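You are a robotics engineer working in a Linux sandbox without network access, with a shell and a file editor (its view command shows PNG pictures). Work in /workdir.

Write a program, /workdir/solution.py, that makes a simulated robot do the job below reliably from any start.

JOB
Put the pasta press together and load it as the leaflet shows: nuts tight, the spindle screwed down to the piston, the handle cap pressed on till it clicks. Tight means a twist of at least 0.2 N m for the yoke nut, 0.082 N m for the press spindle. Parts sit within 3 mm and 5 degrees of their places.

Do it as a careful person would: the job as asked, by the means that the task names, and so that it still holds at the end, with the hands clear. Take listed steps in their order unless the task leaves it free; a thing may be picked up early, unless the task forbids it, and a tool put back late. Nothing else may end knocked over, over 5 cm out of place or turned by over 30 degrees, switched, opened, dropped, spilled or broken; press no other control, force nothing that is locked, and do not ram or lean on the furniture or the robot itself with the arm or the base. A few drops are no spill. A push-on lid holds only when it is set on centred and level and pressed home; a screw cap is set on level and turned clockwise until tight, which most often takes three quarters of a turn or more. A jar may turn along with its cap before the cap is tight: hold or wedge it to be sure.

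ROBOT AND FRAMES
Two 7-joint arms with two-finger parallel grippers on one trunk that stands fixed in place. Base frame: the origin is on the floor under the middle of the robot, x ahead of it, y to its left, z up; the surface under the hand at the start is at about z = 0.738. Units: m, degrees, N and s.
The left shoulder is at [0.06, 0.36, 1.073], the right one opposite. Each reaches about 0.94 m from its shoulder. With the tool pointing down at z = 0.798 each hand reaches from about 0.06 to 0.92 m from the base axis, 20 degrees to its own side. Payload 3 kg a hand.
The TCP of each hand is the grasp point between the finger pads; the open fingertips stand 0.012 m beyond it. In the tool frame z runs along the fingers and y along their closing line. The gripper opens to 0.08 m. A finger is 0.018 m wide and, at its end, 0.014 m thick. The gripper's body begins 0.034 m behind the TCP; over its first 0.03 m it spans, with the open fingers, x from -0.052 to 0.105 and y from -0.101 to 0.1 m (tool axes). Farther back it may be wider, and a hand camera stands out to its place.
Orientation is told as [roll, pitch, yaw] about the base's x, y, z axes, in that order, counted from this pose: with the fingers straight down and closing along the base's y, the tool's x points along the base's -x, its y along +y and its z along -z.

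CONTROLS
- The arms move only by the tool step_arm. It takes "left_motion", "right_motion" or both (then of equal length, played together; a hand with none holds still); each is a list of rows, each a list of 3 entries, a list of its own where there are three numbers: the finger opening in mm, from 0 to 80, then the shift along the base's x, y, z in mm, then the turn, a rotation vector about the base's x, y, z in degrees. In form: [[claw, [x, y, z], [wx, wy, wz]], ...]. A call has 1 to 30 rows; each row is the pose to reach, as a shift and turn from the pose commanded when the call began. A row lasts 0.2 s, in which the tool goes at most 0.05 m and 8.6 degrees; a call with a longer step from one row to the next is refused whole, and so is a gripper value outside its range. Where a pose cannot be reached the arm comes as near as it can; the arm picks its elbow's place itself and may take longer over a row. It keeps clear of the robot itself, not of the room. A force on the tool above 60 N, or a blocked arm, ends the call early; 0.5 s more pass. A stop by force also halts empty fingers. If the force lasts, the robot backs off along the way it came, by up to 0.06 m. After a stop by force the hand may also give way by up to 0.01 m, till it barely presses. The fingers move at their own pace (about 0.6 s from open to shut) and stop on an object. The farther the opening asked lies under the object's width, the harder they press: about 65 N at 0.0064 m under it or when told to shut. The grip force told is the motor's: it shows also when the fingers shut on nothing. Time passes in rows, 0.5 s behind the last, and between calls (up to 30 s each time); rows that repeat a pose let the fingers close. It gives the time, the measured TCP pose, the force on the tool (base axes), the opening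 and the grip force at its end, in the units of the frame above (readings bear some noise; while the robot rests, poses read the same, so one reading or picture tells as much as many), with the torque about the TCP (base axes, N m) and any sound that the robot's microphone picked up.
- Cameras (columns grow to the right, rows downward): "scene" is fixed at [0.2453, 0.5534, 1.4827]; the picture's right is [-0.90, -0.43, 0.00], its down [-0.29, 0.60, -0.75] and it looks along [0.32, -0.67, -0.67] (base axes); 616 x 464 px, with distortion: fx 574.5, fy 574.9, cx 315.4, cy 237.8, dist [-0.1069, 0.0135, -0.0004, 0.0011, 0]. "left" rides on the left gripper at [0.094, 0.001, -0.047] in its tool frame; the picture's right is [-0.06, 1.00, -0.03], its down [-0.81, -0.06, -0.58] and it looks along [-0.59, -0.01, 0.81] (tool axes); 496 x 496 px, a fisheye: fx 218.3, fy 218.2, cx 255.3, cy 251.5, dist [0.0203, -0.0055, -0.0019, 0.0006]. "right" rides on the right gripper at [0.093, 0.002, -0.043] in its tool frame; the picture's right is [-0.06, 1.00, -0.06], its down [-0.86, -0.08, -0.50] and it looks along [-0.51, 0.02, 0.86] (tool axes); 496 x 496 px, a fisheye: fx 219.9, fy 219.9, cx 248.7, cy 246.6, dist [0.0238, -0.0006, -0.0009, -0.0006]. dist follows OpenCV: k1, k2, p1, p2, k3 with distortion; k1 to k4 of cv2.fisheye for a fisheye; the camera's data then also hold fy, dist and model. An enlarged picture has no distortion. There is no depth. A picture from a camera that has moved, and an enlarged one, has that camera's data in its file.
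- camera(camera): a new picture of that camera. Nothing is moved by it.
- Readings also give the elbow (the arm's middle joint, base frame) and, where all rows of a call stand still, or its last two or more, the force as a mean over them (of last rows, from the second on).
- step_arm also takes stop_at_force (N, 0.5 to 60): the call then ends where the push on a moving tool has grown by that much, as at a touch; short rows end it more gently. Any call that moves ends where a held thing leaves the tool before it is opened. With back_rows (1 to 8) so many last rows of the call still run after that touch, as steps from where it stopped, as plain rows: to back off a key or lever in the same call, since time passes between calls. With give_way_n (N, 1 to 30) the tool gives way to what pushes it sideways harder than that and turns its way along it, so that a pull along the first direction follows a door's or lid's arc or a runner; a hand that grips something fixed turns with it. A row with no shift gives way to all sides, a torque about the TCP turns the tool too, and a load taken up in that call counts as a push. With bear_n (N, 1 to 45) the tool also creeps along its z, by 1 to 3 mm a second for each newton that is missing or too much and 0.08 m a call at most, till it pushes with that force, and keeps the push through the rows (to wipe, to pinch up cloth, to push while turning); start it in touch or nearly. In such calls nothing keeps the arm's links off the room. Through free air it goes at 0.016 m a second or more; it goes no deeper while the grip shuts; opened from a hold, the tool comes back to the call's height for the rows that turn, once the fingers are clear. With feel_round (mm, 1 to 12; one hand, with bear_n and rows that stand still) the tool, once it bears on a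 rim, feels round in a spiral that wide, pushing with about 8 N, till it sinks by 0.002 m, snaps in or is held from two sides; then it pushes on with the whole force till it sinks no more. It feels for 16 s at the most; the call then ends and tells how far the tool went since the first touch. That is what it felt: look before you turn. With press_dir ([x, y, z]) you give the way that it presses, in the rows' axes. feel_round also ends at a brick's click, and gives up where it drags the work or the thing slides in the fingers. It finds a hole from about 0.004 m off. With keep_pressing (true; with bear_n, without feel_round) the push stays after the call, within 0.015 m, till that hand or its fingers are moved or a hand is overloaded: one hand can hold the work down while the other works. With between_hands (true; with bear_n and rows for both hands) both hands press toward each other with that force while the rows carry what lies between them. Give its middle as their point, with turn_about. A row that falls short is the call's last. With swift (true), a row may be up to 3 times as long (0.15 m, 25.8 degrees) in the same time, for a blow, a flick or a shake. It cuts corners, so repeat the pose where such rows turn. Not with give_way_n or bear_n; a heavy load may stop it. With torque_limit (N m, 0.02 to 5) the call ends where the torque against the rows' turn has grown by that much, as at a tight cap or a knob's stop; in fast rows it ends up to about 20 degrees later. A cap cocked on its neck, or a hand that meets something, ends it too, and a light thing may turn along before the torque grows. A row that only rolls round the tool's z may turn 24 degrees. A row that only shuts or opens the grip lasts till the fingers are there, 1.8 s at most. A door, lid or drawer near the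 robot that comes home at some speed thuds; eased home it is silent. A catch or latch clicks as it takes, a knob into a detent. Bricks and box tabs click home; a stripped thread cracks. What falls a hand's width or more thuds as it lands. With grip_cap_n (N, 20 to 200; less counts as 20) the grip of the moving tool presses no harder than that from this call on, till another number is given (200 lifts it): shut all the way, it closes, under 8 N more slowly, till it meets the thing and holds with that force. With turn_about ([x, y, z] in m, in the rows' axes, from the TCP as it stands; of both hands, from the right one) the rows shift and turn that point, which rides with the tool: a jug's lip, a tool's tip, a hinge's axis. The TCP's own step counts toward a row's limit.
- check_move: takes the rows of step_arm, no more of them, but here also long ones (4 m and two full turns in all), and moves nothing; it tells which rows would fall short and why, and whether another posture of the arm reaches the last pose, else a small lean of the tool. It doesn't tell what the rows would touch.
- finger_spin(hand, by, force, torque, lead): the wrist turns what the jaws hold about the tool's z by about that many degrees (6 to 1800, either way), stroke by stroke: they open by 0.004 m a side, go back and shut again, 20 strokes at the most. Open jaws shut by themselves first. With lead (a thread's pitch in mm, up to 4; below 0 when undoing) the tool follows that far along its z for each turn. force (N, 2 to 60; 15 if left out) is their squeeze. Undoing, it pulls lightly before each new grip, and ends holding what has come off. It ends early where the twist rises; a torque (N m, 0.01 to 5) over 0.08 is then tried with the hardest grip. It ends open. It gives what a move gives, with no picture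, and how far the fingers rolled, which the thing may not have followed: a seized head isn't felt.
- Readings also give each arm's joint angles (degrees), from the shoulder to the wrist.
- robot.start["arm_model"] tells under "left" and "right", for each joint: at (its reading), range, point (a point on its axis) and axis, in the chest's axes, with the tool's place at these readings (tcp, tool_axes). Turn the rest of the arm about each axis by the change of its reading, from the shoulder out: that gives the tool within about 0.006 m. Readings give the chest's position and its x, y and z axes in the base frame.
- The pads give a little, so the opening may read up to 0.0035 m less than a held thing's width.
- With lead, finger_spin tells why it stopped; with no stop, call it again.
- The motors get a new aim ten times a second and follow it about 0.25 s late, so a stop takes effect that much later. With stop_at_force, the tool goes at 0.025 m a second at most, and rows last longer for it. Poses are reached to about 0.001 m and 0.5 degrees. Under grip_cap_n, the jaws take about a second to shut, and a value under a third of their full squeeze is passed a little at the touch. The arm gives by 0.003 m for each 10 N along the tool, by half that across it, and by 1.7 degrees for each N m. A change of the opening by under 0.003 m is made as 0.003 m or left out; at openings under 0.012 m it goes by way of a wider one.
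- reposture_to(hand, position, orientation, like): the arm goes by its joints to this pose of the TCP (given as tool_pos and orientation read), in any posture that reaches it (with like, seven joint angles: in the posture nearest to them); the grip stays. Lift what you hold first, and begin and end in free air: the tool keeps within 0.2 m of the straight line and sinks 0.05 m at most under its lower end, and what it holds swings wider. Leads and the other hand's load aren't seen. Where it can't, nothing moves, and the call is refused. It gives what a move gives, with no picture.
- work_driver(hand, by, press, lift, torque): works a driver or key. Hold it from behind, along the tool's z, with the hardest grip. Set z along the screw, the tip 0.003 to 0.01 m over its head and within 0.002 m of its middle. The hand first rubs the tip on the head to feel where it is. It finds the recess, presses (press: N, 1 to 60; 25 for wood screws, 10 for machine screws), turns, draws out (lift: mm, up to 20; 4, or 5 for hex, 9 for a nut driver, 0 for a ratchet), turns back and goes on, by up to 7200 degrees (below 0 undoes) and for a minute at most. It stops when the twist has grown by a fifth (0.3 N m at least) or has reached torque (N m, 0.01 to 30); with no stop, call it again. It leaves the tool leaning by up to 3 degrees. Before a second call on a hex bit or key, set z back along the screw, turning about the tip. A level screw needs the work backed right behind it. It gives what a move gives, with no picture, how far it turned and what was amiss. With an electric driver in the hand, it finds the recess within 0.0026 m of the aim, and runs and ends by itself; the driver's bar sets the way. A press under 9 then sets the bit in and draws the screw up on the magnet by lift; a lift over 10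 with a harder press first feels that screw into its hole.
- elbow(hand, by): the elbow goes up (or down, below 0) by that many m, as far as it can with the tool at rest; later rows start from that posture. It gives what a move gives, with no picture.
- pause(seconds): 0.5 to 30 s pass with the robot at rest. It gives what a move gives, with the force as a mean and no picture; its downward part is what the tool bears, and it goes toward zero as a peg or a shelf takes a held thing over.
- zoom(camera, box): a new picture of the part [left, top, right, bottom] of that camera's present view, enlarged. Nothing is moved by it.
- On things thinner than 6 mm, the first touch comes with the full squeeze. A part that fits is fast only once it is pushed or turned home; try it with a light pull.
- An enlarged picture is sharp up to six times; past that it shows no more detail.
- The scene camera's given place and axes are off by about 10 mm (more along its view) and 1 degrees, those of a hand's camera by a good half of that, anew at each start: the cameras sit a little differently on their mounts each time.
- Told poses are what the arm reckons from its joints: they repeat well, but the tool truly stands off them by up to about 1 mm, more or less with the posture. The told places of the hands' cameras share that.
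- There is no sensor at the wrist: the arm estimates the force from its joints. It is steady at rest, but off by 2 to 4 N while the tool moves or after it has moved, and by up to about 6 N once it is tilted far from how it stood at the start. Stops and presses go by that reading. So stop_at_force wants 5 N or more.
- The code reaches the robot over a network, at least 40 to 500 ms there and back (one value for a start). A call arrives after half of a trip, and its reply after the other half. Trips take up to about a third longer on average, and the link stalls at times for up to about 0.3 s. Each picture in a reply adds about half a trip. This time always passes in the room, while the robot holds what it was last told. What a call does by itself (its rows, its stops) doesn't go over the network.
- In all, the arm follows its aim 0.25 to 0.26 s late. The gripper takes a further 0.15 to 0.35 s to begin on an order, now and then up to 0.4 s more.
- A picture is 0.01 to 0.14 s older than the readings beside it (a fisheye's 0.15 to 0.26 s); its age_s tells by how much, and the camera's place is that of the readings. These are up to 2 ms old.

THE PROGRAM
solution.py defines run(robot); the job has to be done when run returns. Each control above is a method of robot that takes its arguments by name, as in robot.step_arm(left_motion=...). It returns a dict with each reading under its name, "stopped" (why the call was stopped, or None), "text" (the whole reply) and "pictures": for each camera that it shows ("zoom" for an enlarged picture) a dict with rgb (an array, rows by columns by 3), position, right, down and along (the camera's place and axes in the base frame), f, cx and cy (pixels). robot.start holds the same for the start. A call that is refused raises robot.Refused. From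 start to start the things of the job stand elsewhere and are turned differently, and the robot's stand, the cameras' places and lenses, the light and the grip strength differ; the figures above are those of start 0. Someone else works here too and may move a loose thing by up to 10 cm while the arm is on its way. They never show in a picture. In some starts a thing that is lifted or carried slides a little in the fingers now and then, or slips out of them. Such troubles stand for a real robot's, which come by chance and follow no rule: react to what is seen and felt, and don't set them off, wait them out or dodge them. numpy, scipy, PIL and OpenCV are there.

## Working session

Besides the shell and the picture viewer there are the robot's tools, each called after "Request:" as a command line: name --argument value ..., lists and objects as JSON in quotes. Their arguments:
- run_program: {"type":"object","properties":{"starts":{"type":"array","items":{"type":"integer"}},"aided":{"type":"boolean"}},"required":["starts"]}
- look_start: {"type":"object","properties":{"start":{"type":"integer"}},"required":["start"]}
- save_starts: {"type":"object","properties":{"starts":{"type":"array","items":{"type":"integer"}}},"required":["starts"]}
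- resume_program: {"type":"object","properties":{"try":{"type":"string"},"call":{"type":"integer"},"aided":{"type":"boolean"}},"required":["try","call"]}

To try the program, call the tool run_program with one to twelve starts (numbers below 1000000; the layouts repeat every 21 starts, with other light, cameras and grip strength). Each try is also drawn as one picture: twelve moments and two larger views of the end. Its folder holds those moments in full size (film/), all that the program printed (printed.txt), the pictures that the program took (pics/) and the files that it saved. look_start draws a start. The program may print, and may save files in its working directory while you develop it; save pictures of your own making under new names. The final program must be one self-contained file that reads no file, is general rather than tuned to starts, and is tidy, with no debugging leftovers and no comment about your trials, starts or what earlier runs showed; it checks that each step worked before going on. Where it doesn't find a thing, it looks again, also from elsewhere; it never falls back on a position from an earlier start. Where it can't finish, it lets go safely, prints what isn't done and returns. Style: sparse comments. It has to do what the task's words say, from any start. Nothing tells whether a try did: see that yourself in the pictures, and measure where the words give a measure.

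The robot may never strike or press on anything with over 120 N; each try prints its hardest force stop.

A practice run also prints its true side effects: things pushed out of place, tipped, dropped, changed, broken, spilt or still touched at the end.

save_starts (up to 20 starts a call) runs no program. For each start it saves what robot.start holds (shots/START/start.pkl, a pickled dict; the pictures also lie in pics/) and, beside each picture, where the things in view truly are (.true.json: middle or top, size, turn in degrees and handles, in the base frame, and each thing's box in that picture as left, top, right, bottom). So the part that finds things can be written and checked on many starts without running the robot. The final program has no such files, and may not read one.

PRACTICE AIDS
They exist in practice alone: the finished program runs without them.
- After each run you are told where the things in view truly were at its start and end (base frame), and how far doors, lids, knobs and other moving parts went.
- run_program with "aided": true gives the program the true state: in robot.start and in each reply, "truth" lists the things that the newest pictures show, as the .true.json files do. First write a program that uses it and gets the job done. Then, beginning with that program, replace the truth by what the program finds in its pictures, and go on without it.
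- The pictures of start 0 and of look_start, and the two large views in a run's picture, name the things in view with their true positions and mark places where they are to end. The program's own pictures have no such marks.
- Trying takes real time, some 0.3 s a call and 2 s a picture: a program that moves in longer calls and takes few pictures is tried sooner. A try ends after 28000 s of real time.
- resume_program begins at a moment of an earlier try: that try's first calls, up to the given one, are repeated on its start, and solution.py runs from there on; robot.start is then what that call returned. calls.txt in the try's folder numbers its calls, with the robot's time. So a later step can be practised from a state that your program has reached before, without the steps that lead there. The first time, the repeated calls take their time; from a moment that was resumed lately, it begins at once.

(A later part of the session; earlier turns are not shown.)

Request:
resume_program --try "016_start4" --call 158 --aided true

```text
start 4: the program ran to its end; ended at 319 s after 42 calls; force stops 0; side effects: press piston is still touched; picture: runs/017_start4/film.png
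truly, at the start (base frame, m): bronze die middle [0.556, -0.15, 0.745], turned 106.0 degrees; press barrel middle [0.639, -0.226, 0.785], turned 109.0 degrees; roll of stiff dough middle [0.667, 0.124, 0.771], turned -93.0 degrees; press piston middle [0.577, -0.085, 0.756], turned 50.0 degrees; press pillar middle [0.823, -0.198, 0.812], turned -21.0 degrees; press pillar middle [0.836, -0.283, 0.812], turned 77.0 degrees; press yoke middle [0.724, -0.351, 0.75], turned -108.0 degrees; press handle middle [0.818, 0.143, 0.745], turned 1.0 degrees; yoke nut middle [0.469, -0.335, 0.745], turned 102.0 degrees; yoke nut middle [0.878, -0.39, 0.745], turned -128.0 degrees; press spindle middle [0.801, -0.315, 0.808], turned -70.0 degrees; handle cap middle [0.615, 0.128, 0.747], turned 128.0 degrees
truly, at the end (base frame, m): press barrel middle [0.73, -0.121, 0.862], turned 87.0 degrees; roll of stiff dough middle [0.73, -0.121, 0.857], turned -137.0 degrees; press piston middle [0.73, -0.121, 0.916], turned 85.0 degrees; press pillar middle [0.823, -0.198, 0.812], turned -21.0 degrees; press pillar middle [0.836, -0.283, 0.812], turned 77.0 degrees; press yoke middle [0.724, -0.351, 0.75], turned -108.0 degrees; press handle middle [0.818, 0.143, 0.745], turned 1.0 degrees; yoke nut middle [0.469, -0.335, 0.745], turned 102.0 degrees; press spindle middle [0.801, -0.315, 0.808], turned -70.0 degrees; handle cap middle [0.615, 0.128, 0.747], turned 128.0 degrees; peg board middle [0.827, -0.27, 0.758], turned -95.0 degrees; pasta press leaflet middle [1.007, -0.144, 0.873], turned -95.0 degrees; sauce pot lid middle [0.65, 0.205, 0.752], turned -99.0 degrees; hard cheese cube middle [0.802, 0.231, 0.757], turned -115.0 degrees; hard cheese cube middle [0.827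, 0.279, 0.757], turned -123.0 degrees
```

```bash
cd /workdir && W=320 tmp/lg 017 | grep -E "S[0-9]|^[a-zA-Z]|LEFT|TEXT|spin|heard"
```

```text
PLAN piston 8.68 right 0 5.0 40.24
sight piston [0.95 0.8 0. ] 0.0 0.55
opening 38.1 39.17
in hand piston [0.2 -0.35 -0.21] [0. 0.18 -0. ] 0.57
stand [0.57 0.36 0. ] 0.45 0.47
TRY (0, 0)
 #175 t272 r 18r c0 [0. 0. -15.3] S7 -> [730.6 -119.5 936.5] F [-0.8 -2.5 -0.6] Mz 0.15 o 38.1 g 43.9 TOUCH
foot [0.11 -0.32 174.71]
TRUTH [('barrel', [0.731, -0.121, 0.862], 89.0, 0), (' dough', [0.732, -0.12, 0.857], -137.0, 0), ('piston', [0.73, -0.121, 0.922], 85.0, 0)]
TRY (0.8, 0)
 #178 t277 r 18r c0 [0. 0. -15.3] S7 -> [730.9 -119.2 936.2] F [-1.4 -0.5 -1.2] Mz 0.07 o 38.1 g 44.2 TOUCH
foot [0.38 0.22 174.4 ]
TRUTH [('barrel', [0.731, -0.121, 0.862], 90.0, 0), (' dough', [0.732, -0.12, 0.857], -137.0, 0), ('piston', [0.73, -0.121, 0.922], 85.0, 0)]
TRY (0, -0.8)
 #181 t282 r 18r c0 [0. 0. -15.3] S7 -> [730.5 -120.3 939.8] F [-0.3 -0.2 -1.3] Mz 0.02 o 38.1 g 43.9 TOUCH
foot [-0.15 -0.3 178.17]
TRUTH [('barrel', [0.73, -0.121, 0.862], 89.0, 0), (' dough', [0.732, -0.12, 0.857], -136.0, 0), ('piston', [0.73, -0.122, 0.926], 85.0, 0)]
TRY (-0.8, 0)
 #184 t287 r 18r c0 [0. 0. -15.3] S7 -> [729.2 -119.9 936.1] F [-0.1 -0.2 -1.3] Mz 0.2 o 38.1 g 43.9 TOUCH
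foot [-0.4 0.31 174.29]
TRUTH [('barrel', [0.729, -0.121, 0.862], 88.0, 0), (' dough', [0.731, -0.121, 0.857], -136.0, 0), ('piston', [0.729, -0.121, 0.922], 85.0, 0)]
TRY (0, 0.8)
 #187 t293 r 18r c0 [0. 0. -15.3] S7 -> [730.2 -118.9 929.9] F [1. -1.1 -0.2] Mz 0.25 o 38.1 g 44.3 
foot [-0.05 -0.09 167.8 ]
TRUTH [('barrel', [0.73, -0.121, 0.862], 87.0, 0), (' dough', [0.73, -0.121, 0.857], -137.0, 0), ('piston', [0.73, -0.12, 0.916], 85.0, 1)]
TRY (1, -1)
 #190 t299 r 18r c0 [0. 0. -15.3] S7 -> [731.1 -120.3 930.1] F [-1.7 -0.9 0.5] Mz 0.15 o 38.1 g 44.2 
foot [0.36 0.05 168.01]
TRUTH [('barrel', [0.73, -0.121, 0.862], 87.0, 0), (' dough', [0.73, -0.121, 0.857], -137.0, 0), ('piston', [0.731, -0.122, 0.916], 85.0, 1)]
TRY (1.6, 0)
 #193 t306 r 18r c0 [0. 0. -15.3] S7 -> [731.2 -119.5 930.3] F [0.1 -0.8 0. ] Mz 0.13 o 38.1 g 43.9 
foot [0.11 0.55 168.22]
TRUTH [('barrel', [0.73, -0.121, 0.862], 87.0, 0), (' dough', [0.73, -0.121, 0.857], -137.0, 0), ('piston', [0.731, -0.121, 0.916], 85.0, 1)]
TRY (0, -1.6)
 #196 t312 r 18r c0 [0. 0. -15.3] S7 -> [730.3 -120.9 930.3] F [-1.7 -2.1 2.1] Mz 0.06 o 38.1 g 43.9 
foot [0.38 -0.16 168.22]
TRUTH [('barrel', [0.73, -0.121, 0.862], 87.0, 0), (' dough', [0.73, -0.121, 0.857], -137.0, 0), ('piston', [0.73, -0.122, 0.916], 85.0, 1)]
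TRY (0, 0)
 #199 t319 r 18r c0 [0. 0. -15.3] S7 -> [730.2 -119.6 930.2] F [0.4 -1.7 1.6] Mz 0.14 o 38.1 g 43.9 
foot [0.06 -0.08 168.11]
TRUTH [('barrel', [0.73, -0.121, 0.862], 87.0, 0), (' dough', [0.73, -0.121, 0.857], -137.0, 0), ('piston', [0.73, -0.121, 0.916], 85.0, 1)]
```

```bash
cd /workdir && cat > solution.py <<'EOF'
import numpy as np
def run(robot):
    def go(d,w=(0,0,0),n=3,**k):
        return robot.step_arm(right_motion=[[0,list(np.array(d)*min(1,(i+1)/n)),list(np.array(w)*min(1,(i+1)/n))] for i in range(n+2)],**k)
    def tru():
        return [(t['name'][-6:],t['centre'],t['yaw'],t['tilt']) for t in robot.camera(camera='right')['truth'] if t['name'][-6:] in('barrel','piston')]
    z=0.9302
    for d,w in [((0,0),(0,0,4))]*5+[((0,0),(0.7,0,0)),((0,0),(-1.4,0,0)),((0,0),(0.7,0.7,0)),((0,0),(0,-1.4,0)),((2.2,0),(0,0.7,0)),((-4.4,0),(0,0,0)),((2.2,2.2),(0,0,0)),((0,-4.4),(0,0,0))]:
        go((0,0,(0.9455-z)*1e3)); go((*d,0),w)
        r=go((0,0,-15),n=15,stop_at_force=7); z=r['right_tool_pos'][2]
        print(d,w,r['right_tool_pos'],r['right_orientation'],bool(r['stopped']),*tru())
EOF
```

```text
(no output)
```

Request:
resume_program --try "017_start4" --call 200 --aided true

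```text
start 4: the program ran to its end; ended at 402 s after 52 calls; force stops 0; side effects: press piston is still touched; picture: runs/018_start4/film.png
truly, at the start (base frame, m): bronze die middle [0.556, -0.15, 0.745], turned 106.0 degrees; press barrel middle [0.639, -0.226, 0.785], turned 109.0 degrees; roll of stiff dough middle [0.667, 0.124, 0.771], turned -93.0 degrees; press piston middle [0.577, -0.085, 0.756], turned 50.0 degrees; press pillar middle [0.823, -0.198, 0.812], turned -21.0 degrees; press pillar middle [0.836, -0.283, 0.812], turned 77.0 degrees; press yoke middle [0.724, -0.351, 0.75], turned -108.0 degrees; press handle middle [0.818, 0.143, 0.745], turned 1.0 degrees; yoke nut middle [0.469, -0.335, 0.745], turned 102.0 degrees; yoke nut middle [0.878, -0.39, 0.745], turned -128.0 degrees; press spindle middle [0.801, -0.315, 0.808], turned -70.0 degrees; handle cap middle [0.615, 0.128, 0.747], turned 128.0 degrees
truly, at the end (base frame, m): press barrel middle [0.73, -0.121, 0.862], turned 98.0 degrees; press piston middle [0.73, -0.122, 0.925], turned 105.0 degrees; press pillar middle [0.823, -0.198, 0.812], turned -21.0 degrees; press pillar middle [0.836, -0.283, 0.812], turned 77.0 degrees; press yoke middle [0.724, -0.351, 0.75], turned -108.0 degrees; press handle middle [0.818, 0.143, 0.745], turned 1.0 degrees; yoke nut middle [0.469, -0.335, 0.745], turned 102.0 degrees; press spindle middle [0.801, -0.315, 0.808], turned -70.0 degrees; handle cap middle [0.615, 0.128, 0.747], turned 128.0 degrees; peg board middle [0.827, -0.27, 0.758], turned -95.0 degrees; pasta press leaflet middle [1.007, -0.144, 0.873], turned -95.0 degrees; sauce pot lid middle [0.65, 0.205, 0.752], turned -99.0 degrees; hard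 cheese cube middle [0.802, 0.231, 0.757], turned -115.0 degrees
(0, 0) (0, 0, 4) [0.7304, -0.1193, 0.9306] [-0.2, -0.6, 44.2] False ('barrel', [0.73, -0.121, 0.862], 87.0, 0) ('piston', [0.73, -0.121, 0.916], 89.0, 1)
(0, 0) (0, 0, 4) [0.7306, -0.1196, 0.9388] [-0.2, -0.6, 48.0] True ('barrel', [0.73, -0.121, 0.862], 87.0, 0) ('piston', [0.73, -0.121, 0.925], 93.0, 1)
(0, 0) (0, 0, 4) [0.7305, -0.1191, 0.9387] [-0.3, -0.6, 52.1] True ('barrel', [0.73, -0.121, 0.862], 91.0, 0) ('piston', [0.73, -0.121, 0.925], 97.0, 1)
(0, 0) (0, 0, 4) [0.7303, -0.1194, 0.9386] [-0.2, -0.5, 56.3] True ('barrel', [0.73, -0.121, 0.862], 95.0, 0) ('piston', [0.73, -0.121, 0.925], 101.0, 1)
(0, 0) (0, 0, 4) [0.7306, -0.1196, 0.9389] [-0.2, -0.5, 60.2] True ('barrel', [0.73, -0.121, 0.862], 99.0, 0) ('piston', [0.73, -0.121, 0.925], 105.0, 1)
(0, 0) (0.7, 0, 0) [0.7303, -0.1189, 0.9388] [-0.1, -1.2, 60.2] True ('barrel', [0.73, -0.12, 0.862], 99.0, 0) ('piston', [0.73, -0.12, 0.925], 105.0, 1)
(0, 0) (-1.4, 0, 0) [0.7308, -0.1194, 0.9388] [-0.2, 0.2, 60.2] True ('barrel', [0.73, -0.121, 0.862], 99.0, 0) ('piston', [0.73, -0.121, 0.925], 105.0, 0)
(0, 0) (0.7, 0.7, 0) [0.7302, -0.1189, 0.9387] [0.2, -0.1, 60.2] True ('barrel', [0.729, -0.121, 0.862], 99.0, 0) ('piston', [0.73, -0.121, 0.925], 105.0, 0)
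(0, 0) (0, -1.4, 0) [0.7298, -0.1192, 0.9384] [-0.9, -0.8, 60.2] True ('barrel', [0.729, -0.121, 0.862], 99.0, 0) ('piston', [0.73, -0.121, 0.924], 105.0, 1)
(2.2, 0) (0, 0.7, 0) [0.732, -0.1196, 0.9391] [-0.6, -0.4, 60.2] True ('barrel', [0.731, -0.121, 0.862], 99.0, 1) ('piston', [0.732, -0.121, 0.925], 105.0, 1)
(-4.4, 0) (0, 0, 0) [0.7285, -0.1195, 0.9385] [-0.6, -0.4, 60.2] True ('barrel', [0.729, -0.121, 0.862], 98.0, 0) ('piston', [0.728, -0.121, 0.925], 105.0, 1)
(2.2, 2.2) (0, 0, 0) [0.7306, -0.1177, 0.9388] [-0.1, -0.7, 60.2] True ('barrel', [0.73, -0.12, 0.862], 98.0, 0) ('piston', [0.73, -0.119, 0.925], 105.0, 1)
(0, -4.4) (0, 0, 0) [0.7304, -0.1208, 0.9391] [-0.2, -0.5, 60.1] True ('barrel', [0.73, -0.121, 0.862], 98.0, 1) ('piston', [0.73, -0.122, 0.925], 105.0, 1)
```

```bash
cd /workdir && wc -l src/*.py tmp/*.py && cat src/a_base.py src/b_arm.py
```

```text
   202 src/a_base.py
   162 src/b_arm.py
   243 src/c_shapes.py
   172 src/d_find.py
   168 src/e_body.py
   128 src/f_work.py
   918 tmp/_all.py
    14 tmp/cal.py
    14 tmp/cal2.py
    25 tmp/cal3.py
    49 tmp/dev.py
    18 tmp/dv.py
    17 tmp/f1.py
     6 tmp/g2.py
    39 tmp/geo.py
    10 tmp/mont.py
    16 tmp/show.py
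    21 tmp/sv.py
     5 tmp/t0.py
    16 tmp/t1.py
    15 tmp/t2.py
    24 tmp/t3.py
    31 tmp/t4.py
    36 tmp/t5.py
    10 tmp/tr.py
    39 tmp/x0.py
    40 tmp/x1.py
    20 tmp/x2.py
    10 tmp/x3.py
    39 tmp/x_geo.py
    15 tmp/x_hand.py
    39 tmp/x_survey.py
    21 tmp/z.py
    11 tmp/z2.py
  2593 total
"""Assembles and loads the pasta press, guided by the two hand cameras and by touch."""
import itertools
from collections import namedtuple

import cv2
import numpy as np
from scipy import ndimage
from scipy.optimize import least_squares
from scipy.spatial.transform import Rotation

MM = 0.001
UP = np.array([0.0, 0.0, 1.0])
FINGERS_DOWN = np.diag([-1.0, 1.0, -1.0])


class Trouble(Exception):
    """A step did not work out."""


def unit(v):
    return v / np.maximum(np.linalg.norm(v, axis=-1, keepdims=True), 1e-12)


def turn(rotvec):
    return Rotation.from_rotvec(np.asarray(rotvec, float), degrees=True).as_matrix()


def turn_of(matrix):
    return Rotation.from_matrix(matrix).as_rotvec(degrees=True)


def yawed(angle):
    return turn([0, 0, angle])


def heading(v):
    return float(np.degrees(np.arctan2(v[1], v[0])))


def wrap(angle, period=360.0):
    return (angle + period / 2) % period - period / 2


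def at_height(p, z):
    return np.array([p[0], p[1], z])


def apart(p, q):
    return float(np.hypot(p[0] - q[0], p[1] - q[1]))


# ---------------------------------------------------------------- pictures

class View:
    """A picture of a hand camera; mount corrects the told camera pose (shift, turn)."""

    def __init__(self, picture, mount):
        self.rgb = np.ascontiguousarray(picture['rgb'])
        self.told_pos = np.array(picture['position'], float)
        u, _, vt = np.linalg.svd(np.column_stack([picture[k] for k in ('right', 'down', 'along')]))
        self.told_axes = u @ vt
        self.focal = np.array([picture['f'], picture.get('fy') or picture['f']], float)
        self.centre = np.array([picture['cx'], picture['cy']], float) - 0.5
        self.fisheye = picture.get('model') == 'fisheye'
        if self.fisheye:
            self.lens = np.r_[np.asarray(picture['dist'], float)[::-1], 1.0]
        self.slopes = {}
        self.remount(mount)

    def remount(self, mount):
        self.pos = self.told_pos + self.told_axes @ mount[:3]
        self.axes = self.told_axes @ turn(mount[3:])

    def project(self, points):
        p = (points - self.pos) @ self.axes
        if self.fisheye:
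            r = np.maximum(np.hypot(p[..., 0], p[..., 1]), 1e-9)
            angle = np.minimum(np.arctan2(r, p[..., 2]), 1.5)
            gain = angle * np.polyval(self.lens, angle ** 2) / r
        else:
            gain = 1 / np.maximum(p[..., 2], 1e-4)
        return p[..., :2] * gain[..., None] * self.focal + self.centre

    def sees(self, points, past_fingers=True):
        """Whether points lie in the picture and clear of the hand's own outline."""
        px = self.project(points)
        size = np.array(self.rgb.shape[1::-1])
        inside = np.all((px > 2) & (px < size - 3), axis=-1)
        if self.fisheye:
            inside &= np.linalg.norm(px - self.centre, axis=-1) < 0.485 * size[0]
        p = (points - self.pos) @ self.axes
        inside &= p[..., 1] < 0.9 * p[..., 2]
        if past_fingers:
            inside &= (p[..., 1] < 0.25 * p[..., 2]) | (np.abs(p[..., 0]) < 0.28 * p[..., 2])
        return inside

    def sample(self, image, px):
        px = np.asarray(px, np.float32)
        return cv2.remap(image, px[..., 0], px[..., 1], cv2.INTER_LINEAR, borderMode=cv2.BORDER_REPLICATE)

    def gradient(self, sigma):
        """Colour contrast across columns and across rows, as steps of log brightness."""
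        if sigma not in self.slopes:
            image = blur(np.log(self.rgb.astype(np.float32) + 20), sigma)
            gain = 2.5 * np.hypot(sigma, 0.9) / 8
            self.slopes = {sigma: [cv2.Sobel(image, cv2.CV_32F, dx, 1 - dx, scale=gain) for dx in (1, 0)]}
        return self.slopes[sigma]


class Grid:
    """Level raster; rows run along x, columns along y."""

    def __init__(self, low, high, step):
        self.low, self.step = np.array(low[:2], float), step
        self.shape = tuple(np.ceil((np.array(high[:2]) - self.low) / step).astype(int))

    def points(self, z):
        return self.place(np.moveaxis(np.indices(self.shape), 0, -1), z)

    def place(self, cells, z):
        xy = self.low + np.asarray(cells) * self.step
        return np.concatenate([xy, np.broadcast_to(z, xy.shape[:-1])[..., None]], axis=-1)

    def cell(self, points):
        cells = np.rint((np.asarray(points)[..., :2] - self.low) / self.step).astype(int)
        cells = np.clip(cells, 0, np.array(self.shape) - 1)
        return cells[..., 0], cells[..., 1]


def blur(image, sigma):
    return cv2.GaussianBlur(image, (0, 0), sigma)


def peak_offset(before, peak, after):
    return np.clip(0.5 * (before - after) / np.minimum(before - 2 * peak + after, -1e-9), -1, 1)


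# ---------------------------------------------------------------- camera calibration

def table_matches(views, height, step, reach):
    """Pairs of table points that two views show with the same grain."""
    middle = np.mean([v.pos for v in views], axis=0)
    grid = Grid(middle - [0.27, 0.36, 0], middle + [0.33, 0.36, 0], step)
    points = grid.points(height)
    half, span = 11, int(np.ceil(reach / step))
    wide = half + span
    maps = []
    for view in views:
        grey = np.log(view.sample(view.rgb, view.project(points)).mean(axis=2, dtype=np.float32) + 10)
        grain = blur(grey, 0.9) - blur(grey, 4)
        plain = view.sees(points) & (unit(view.pos - points)[..., 2] > 0.6)
        if reach < 20 * MM:
            plain &= np.abs(grain) < 0.2
        maps.append((np.clip(grain, -0.06, 0.06), ndimage.minimum_filter(plain, 2 * half + 1)))
    matches = []
    for a, b in itertools.combinations(range(len(views)), 2):
        both = maps[a][1] & maps[b][1]
        cells = []
        for i, j in itertools.product(*(range(wide, n - wide, 2 * half) for n in grid.shape)):
            if not both[i, j]:
                continue
            score = cv2.matchTemplate(maps[b][0][i - wide:i + wide + 1, j - wide:j + wide + 1],
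                                      maps[a][0][i - half:i + half + 1, j - half:j + half + 1],
                                      cv2.TM_CCOEFF_NORMED)
            _, best, _, (v, u) = cv2.minMaxLoc(score)
            if best > 0.7 and 0 < u < 2 * span and 0 < v < 2 * span:
                cells.append([i, j, i + u - span + peak_offset(*score[u - 1:u + 2, v]),
                              j + v - span + peak_offset(*score[u, v - 1:v + 2])])
        if cells:
            cells = np.array(cells)
            rays = [(grid.place(c, height) - views[k].pos) @ views[k].axes
                    for k, c in ((a, cells[:, :2]), (b, cells[:, 2:]))]
            matches.append((a, b, *rays))
    return matches


def calibrate(views, height):
    """The camera's mount and the table's height at which all views agree on the table's grain."""
    def on_table(view, rays, z):
        d = rays @ view.axes.T
        return view.pos[:2] + d[:, :2] * ((z - view.pos[2]) / d[:, 2:])

    def apply(x):
        mount = np.r_[x[:3] * MM, x[3:6] / 10]
        for view in views:
            view.remount(mount)
        return mount, height + x[6] * MM

    def misfit(x, matches):
        _, z = apply(x)
        gaps = [on_table(views[a], p, z) - on_table(views[b], q, z) for a, b, p, q in matches]
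        nearer = np.mean([v.told_pos[2] - height for v in views]) / np.mean([v.pos[2] - z for v in views])
        return np.r_[np.concatenate(gaps).ravel() * nearer / MM, x / 30]

    x = np.zeros(7)
    for step, reach, scale in ((3, 48, 2.0), (2, 10, 0.7), (1.3, 4, 0.4)):
        matches = table_matches(views, apply(x)[1], step * MM, reach * MM)
        if sum(len(m[2]) for m in matches) < 40:
            raise Trouble('the hand camera sees too little of the table')
        for soft in (4 * scale, scale):
            x = least_squares(misfit, x, loss='cauchy', f_scale=soft, args=(matches,), xtol=1e-4).x
    return (*apply(x), float(np.median(np.abs(misfit(x, matches)))) * MM)


# ---------------------------------------------------------------- arms

def attitude(yaw, lean=(0, 0, 0)):
    """Tool axes: fingers down, turned by yaw, then leant by a level rotation vector."""
    return turn(lean) @ yawed(yaw) @ FINGERS_DOWN


def lean_of(axes):
    axis = np.cross(-UP, axes[:, 2])
    return unit(axis) * np.degrees(np.arctan2(np.linalg.norm(axis), -axes[2, 2]))


def yaw_of(axes):
    return heading(-(turn(-lean_of(axes)) @ axes)[:, 0])


class Arm:
    """One arm with its gripper and camera; pos and axes follow the commanded pose."""

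    def __init__(self, robot, readings, side):
        self.robot, self.readings, self.side = robot, readings, side
        self.sign = 1 if side == 'left' else -1
        self.model = {k: np.array(v, float) for k, v in robot.start['arm_model'][side].items()}
        self.shoulder = self.model['point'][0] + readings['chest position']
        self.pos, self.axes = self.measured()
        self.settled, self.resting = 1, True
        self.claw = 80 * MM
        self.mount = np.zeros(6)
        self.lens = View(robot.start['pictures'][side], self.mount)
        self.bracket = (self.lens.told_pos - self.pos) @ self.axes, self.axes.T @ self.lens.told_axes

    def read(self, name):
        return np.array(self.readings[f'{self.side}_{name}'], float)

    def measured(self):
        spin = Rotation.from_euler('xyz', self.read('orientation'), degrees=True).as_matrix()
        return self.read('tool_pos'), spin @ FINGERS_DOWN

    def call(self, control, **arguments):
        reply = getattr(self.robot, control)(**arguments)
        self.readings.update({k: v for k, v in reply.items() if k != 'pictures'})
        return reply

    def trust_readings(self, share=1.0):
        pos, axes = self.measured()
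        pos = pos - self.give()
        self.pos = self.pos + share * (pos - self.pos)
        self.axes = turn(share * turn_of(axes @ self.axes.T)) @ self.axes
        if share == 1.0:
            self.settled = 1

    def give(self):
        force = self.read('contact_force')
        if np.linalg.norm(force) < 4:
            return np.zeros(3)
        return 0.15 * MM * (force + self.axes[:, 2] * (force @ self.axes[:, 2]))

    def play(self, poses, free=True, **options):
        """Runs (position, axes) rows; free tells that the hand ends up touching nothing."""
        rows = [[self.claw / MM, ((p - self.pos) / MM).tolist(), turn_of(a @ self.axes.T).tolist()] for p, a in poses]
        reply = self.call('step_arm', **{f'{self.side}_motion': rows}, **options)
        self.pos, self.axes = poses[-1]
        self.resting = False
        astray = np.linalg.norm(self.measured()[0] - self.give() - self.pos) > 3 * MM
        if reply['stopped'] or astray or {'bear_n', 'give_way_n'} & set(options):
            self.trust_readings()
        elif free:
            self.settled = min(self.settled + 1, 6)
            self.trust_readings(1 / self.settled)
        return reply

    def wrist_angle(self, pos, axes):
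        """About what the last joint reads in this pose with the elbow up."""
        return wrap(self.sign * (yaw_of(axes) - heading(pos - self.shoulder)) + 45) - 45

    def path(self, start, goal, stride=45 * MM):
        """Rows from one pose to another, turning the way round that the wrist allows."""
        yaws = [heading(p - self.shoulder) + self.sign * self.wrist_angle(p, a) for p, a in (start, goal)]
        leans = [lean_of(a) for _, a in (start, goal)]
        angle = np.hypot(yaws[1] - yaws[0], 1.3 * np.linalg.norm(leans[1] - leans[0]))
        count = max(1, int(np.ceil(max(np.linalg.norm(goal[0] - start[0]) / stride, angle / 7.8))))
        pace = np.r_[0.3, 0.7, np.ones(count - 2), 0.7, 0.3] if count > 1 and stride > 5 * MM else np.ones(count)
        return [(start[0] + (goal[0] - start[0]) * t,
                 attitude(yaws[0] + (yaws[1] - yaws[0]) * t, leans[0] + (leans[1] - leans[0]) * t))
                for t in np.cumsum(pace) / count]

    def move(self, pos, axes=None, stride=45 * MM, rest=0, **options):
        rows = self.path((self.pos, self.axes), (np.array(pos, float), self.axes if axes is None else axes), stride)
        return self.follow(rows + rows[-1:] * rest, **options)

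    def follow(self, rows, **options):
        for first in range(0, len(rows), 22):
            reply = self.play(rows[first:first + 22], **options)
            if reply['stopped']:
                break
        return reply

    def set_claw(self, opening, rows=1, **options):
        self.claw = float(np.clip(opening, 0, 80 * MM))
        self.play([(self.pos, self.axes)] * rows, free=False, **options)
        return float(self.read('opening'))

    def squeeze(self):
        """The grip force as a mean of several readings."""
        forces = [self.read('grip_force')]
        for _ in range(3):
            self.call('pause', seconds=0.5)
            forces.append(self.read('grip_force'))
        return float(np.mean(forces))

    def pinch_softly(self, width):
        """Feels for an opening that holds a soft thing; much under its width the jaws would crush it."""
        aim = width - 1.5 * MM
        for attempt in range(24):
            self.set_claw(aim + 4.5 * MM, rows=2)
            opening = self.set_claw(aim, rows=4)
            force = self.squeeze()
            if force > 3.1 - 0.1 * max(0, attempt - 10):
                break
            if opening > aim - 0.2 * MM:
                aim -= np.clip(0.7 * (2.0 - force), -0.5, 0.9) * MM
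        self.claw = min(aim, opening + 1.0 * MM)
        return opening

    def camera_at(self, pos, axes):
        self.lens.told_pos, self.lens.told_axes = pos + axes @ self.bracket[0], axes @ self.bracket[1]
        self.lens.remount(self.mount)
        return self.lens

    def come_to_rest(self):
        for _ in range(4):
            if self.resting:
                break
            pos, axes = self.measured()
            self.call('pause', seconds=0.5)
            self.resting = (np.linalg.norm(self.measured()[0] - pos) < 0.2 * MM
                            and np.linalg.norm(turn_of(self.measured()[1] @ axes.T)) < 0.12)

    def enlarge(self, low, high):
        self.come_to_rest()
        box = np.r_[np.maximum(low, 0), np.minimum(high, self.lens.rgb.shape[1::-1])]
        reply = self.call('zoom', camera=self.side, box=[int(round(v)) for v in box])
        return View(reply['pictures']['zoom'], self.mount)

    def overview(self):
        """A wide picture of what lies under and ahead of the hand."""
        lens = self.camera_at(*self.measured())
        middle = lens.project(lens.pos + lens.axes[:, 2] - UP)
        middle[1] = max(middle[1], lens.centre[1] - 0.3 * lens.focal[1])
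        return self.enlarge(middle - 0.6 * lens.focal, middle + 0.6 * lens.focal)

    def zoom(self, centre, radius):
        """An enlarged picture of a ball round a point."""
        lens = self.camera_at(*self.measured())
        sight = unit(centre - lens.pos)
        across = unit(np.cross(lens.axes[:, 1], sight))
        px = lens.project(centre + radius * np.array([across, -across, np.cross(sight, across), np.cross(across, sight)]))
        middle = np.clip((px.min(axis=0) + px.max(axis=0)) / 2, 30, np.array(lens.rgb.shape[1::-1]) - 30)
        half = np.clip(np.ptp(px, axis=0) / 2, 28, 130)
        return self.enlarge(middle - half, middle + half)
```

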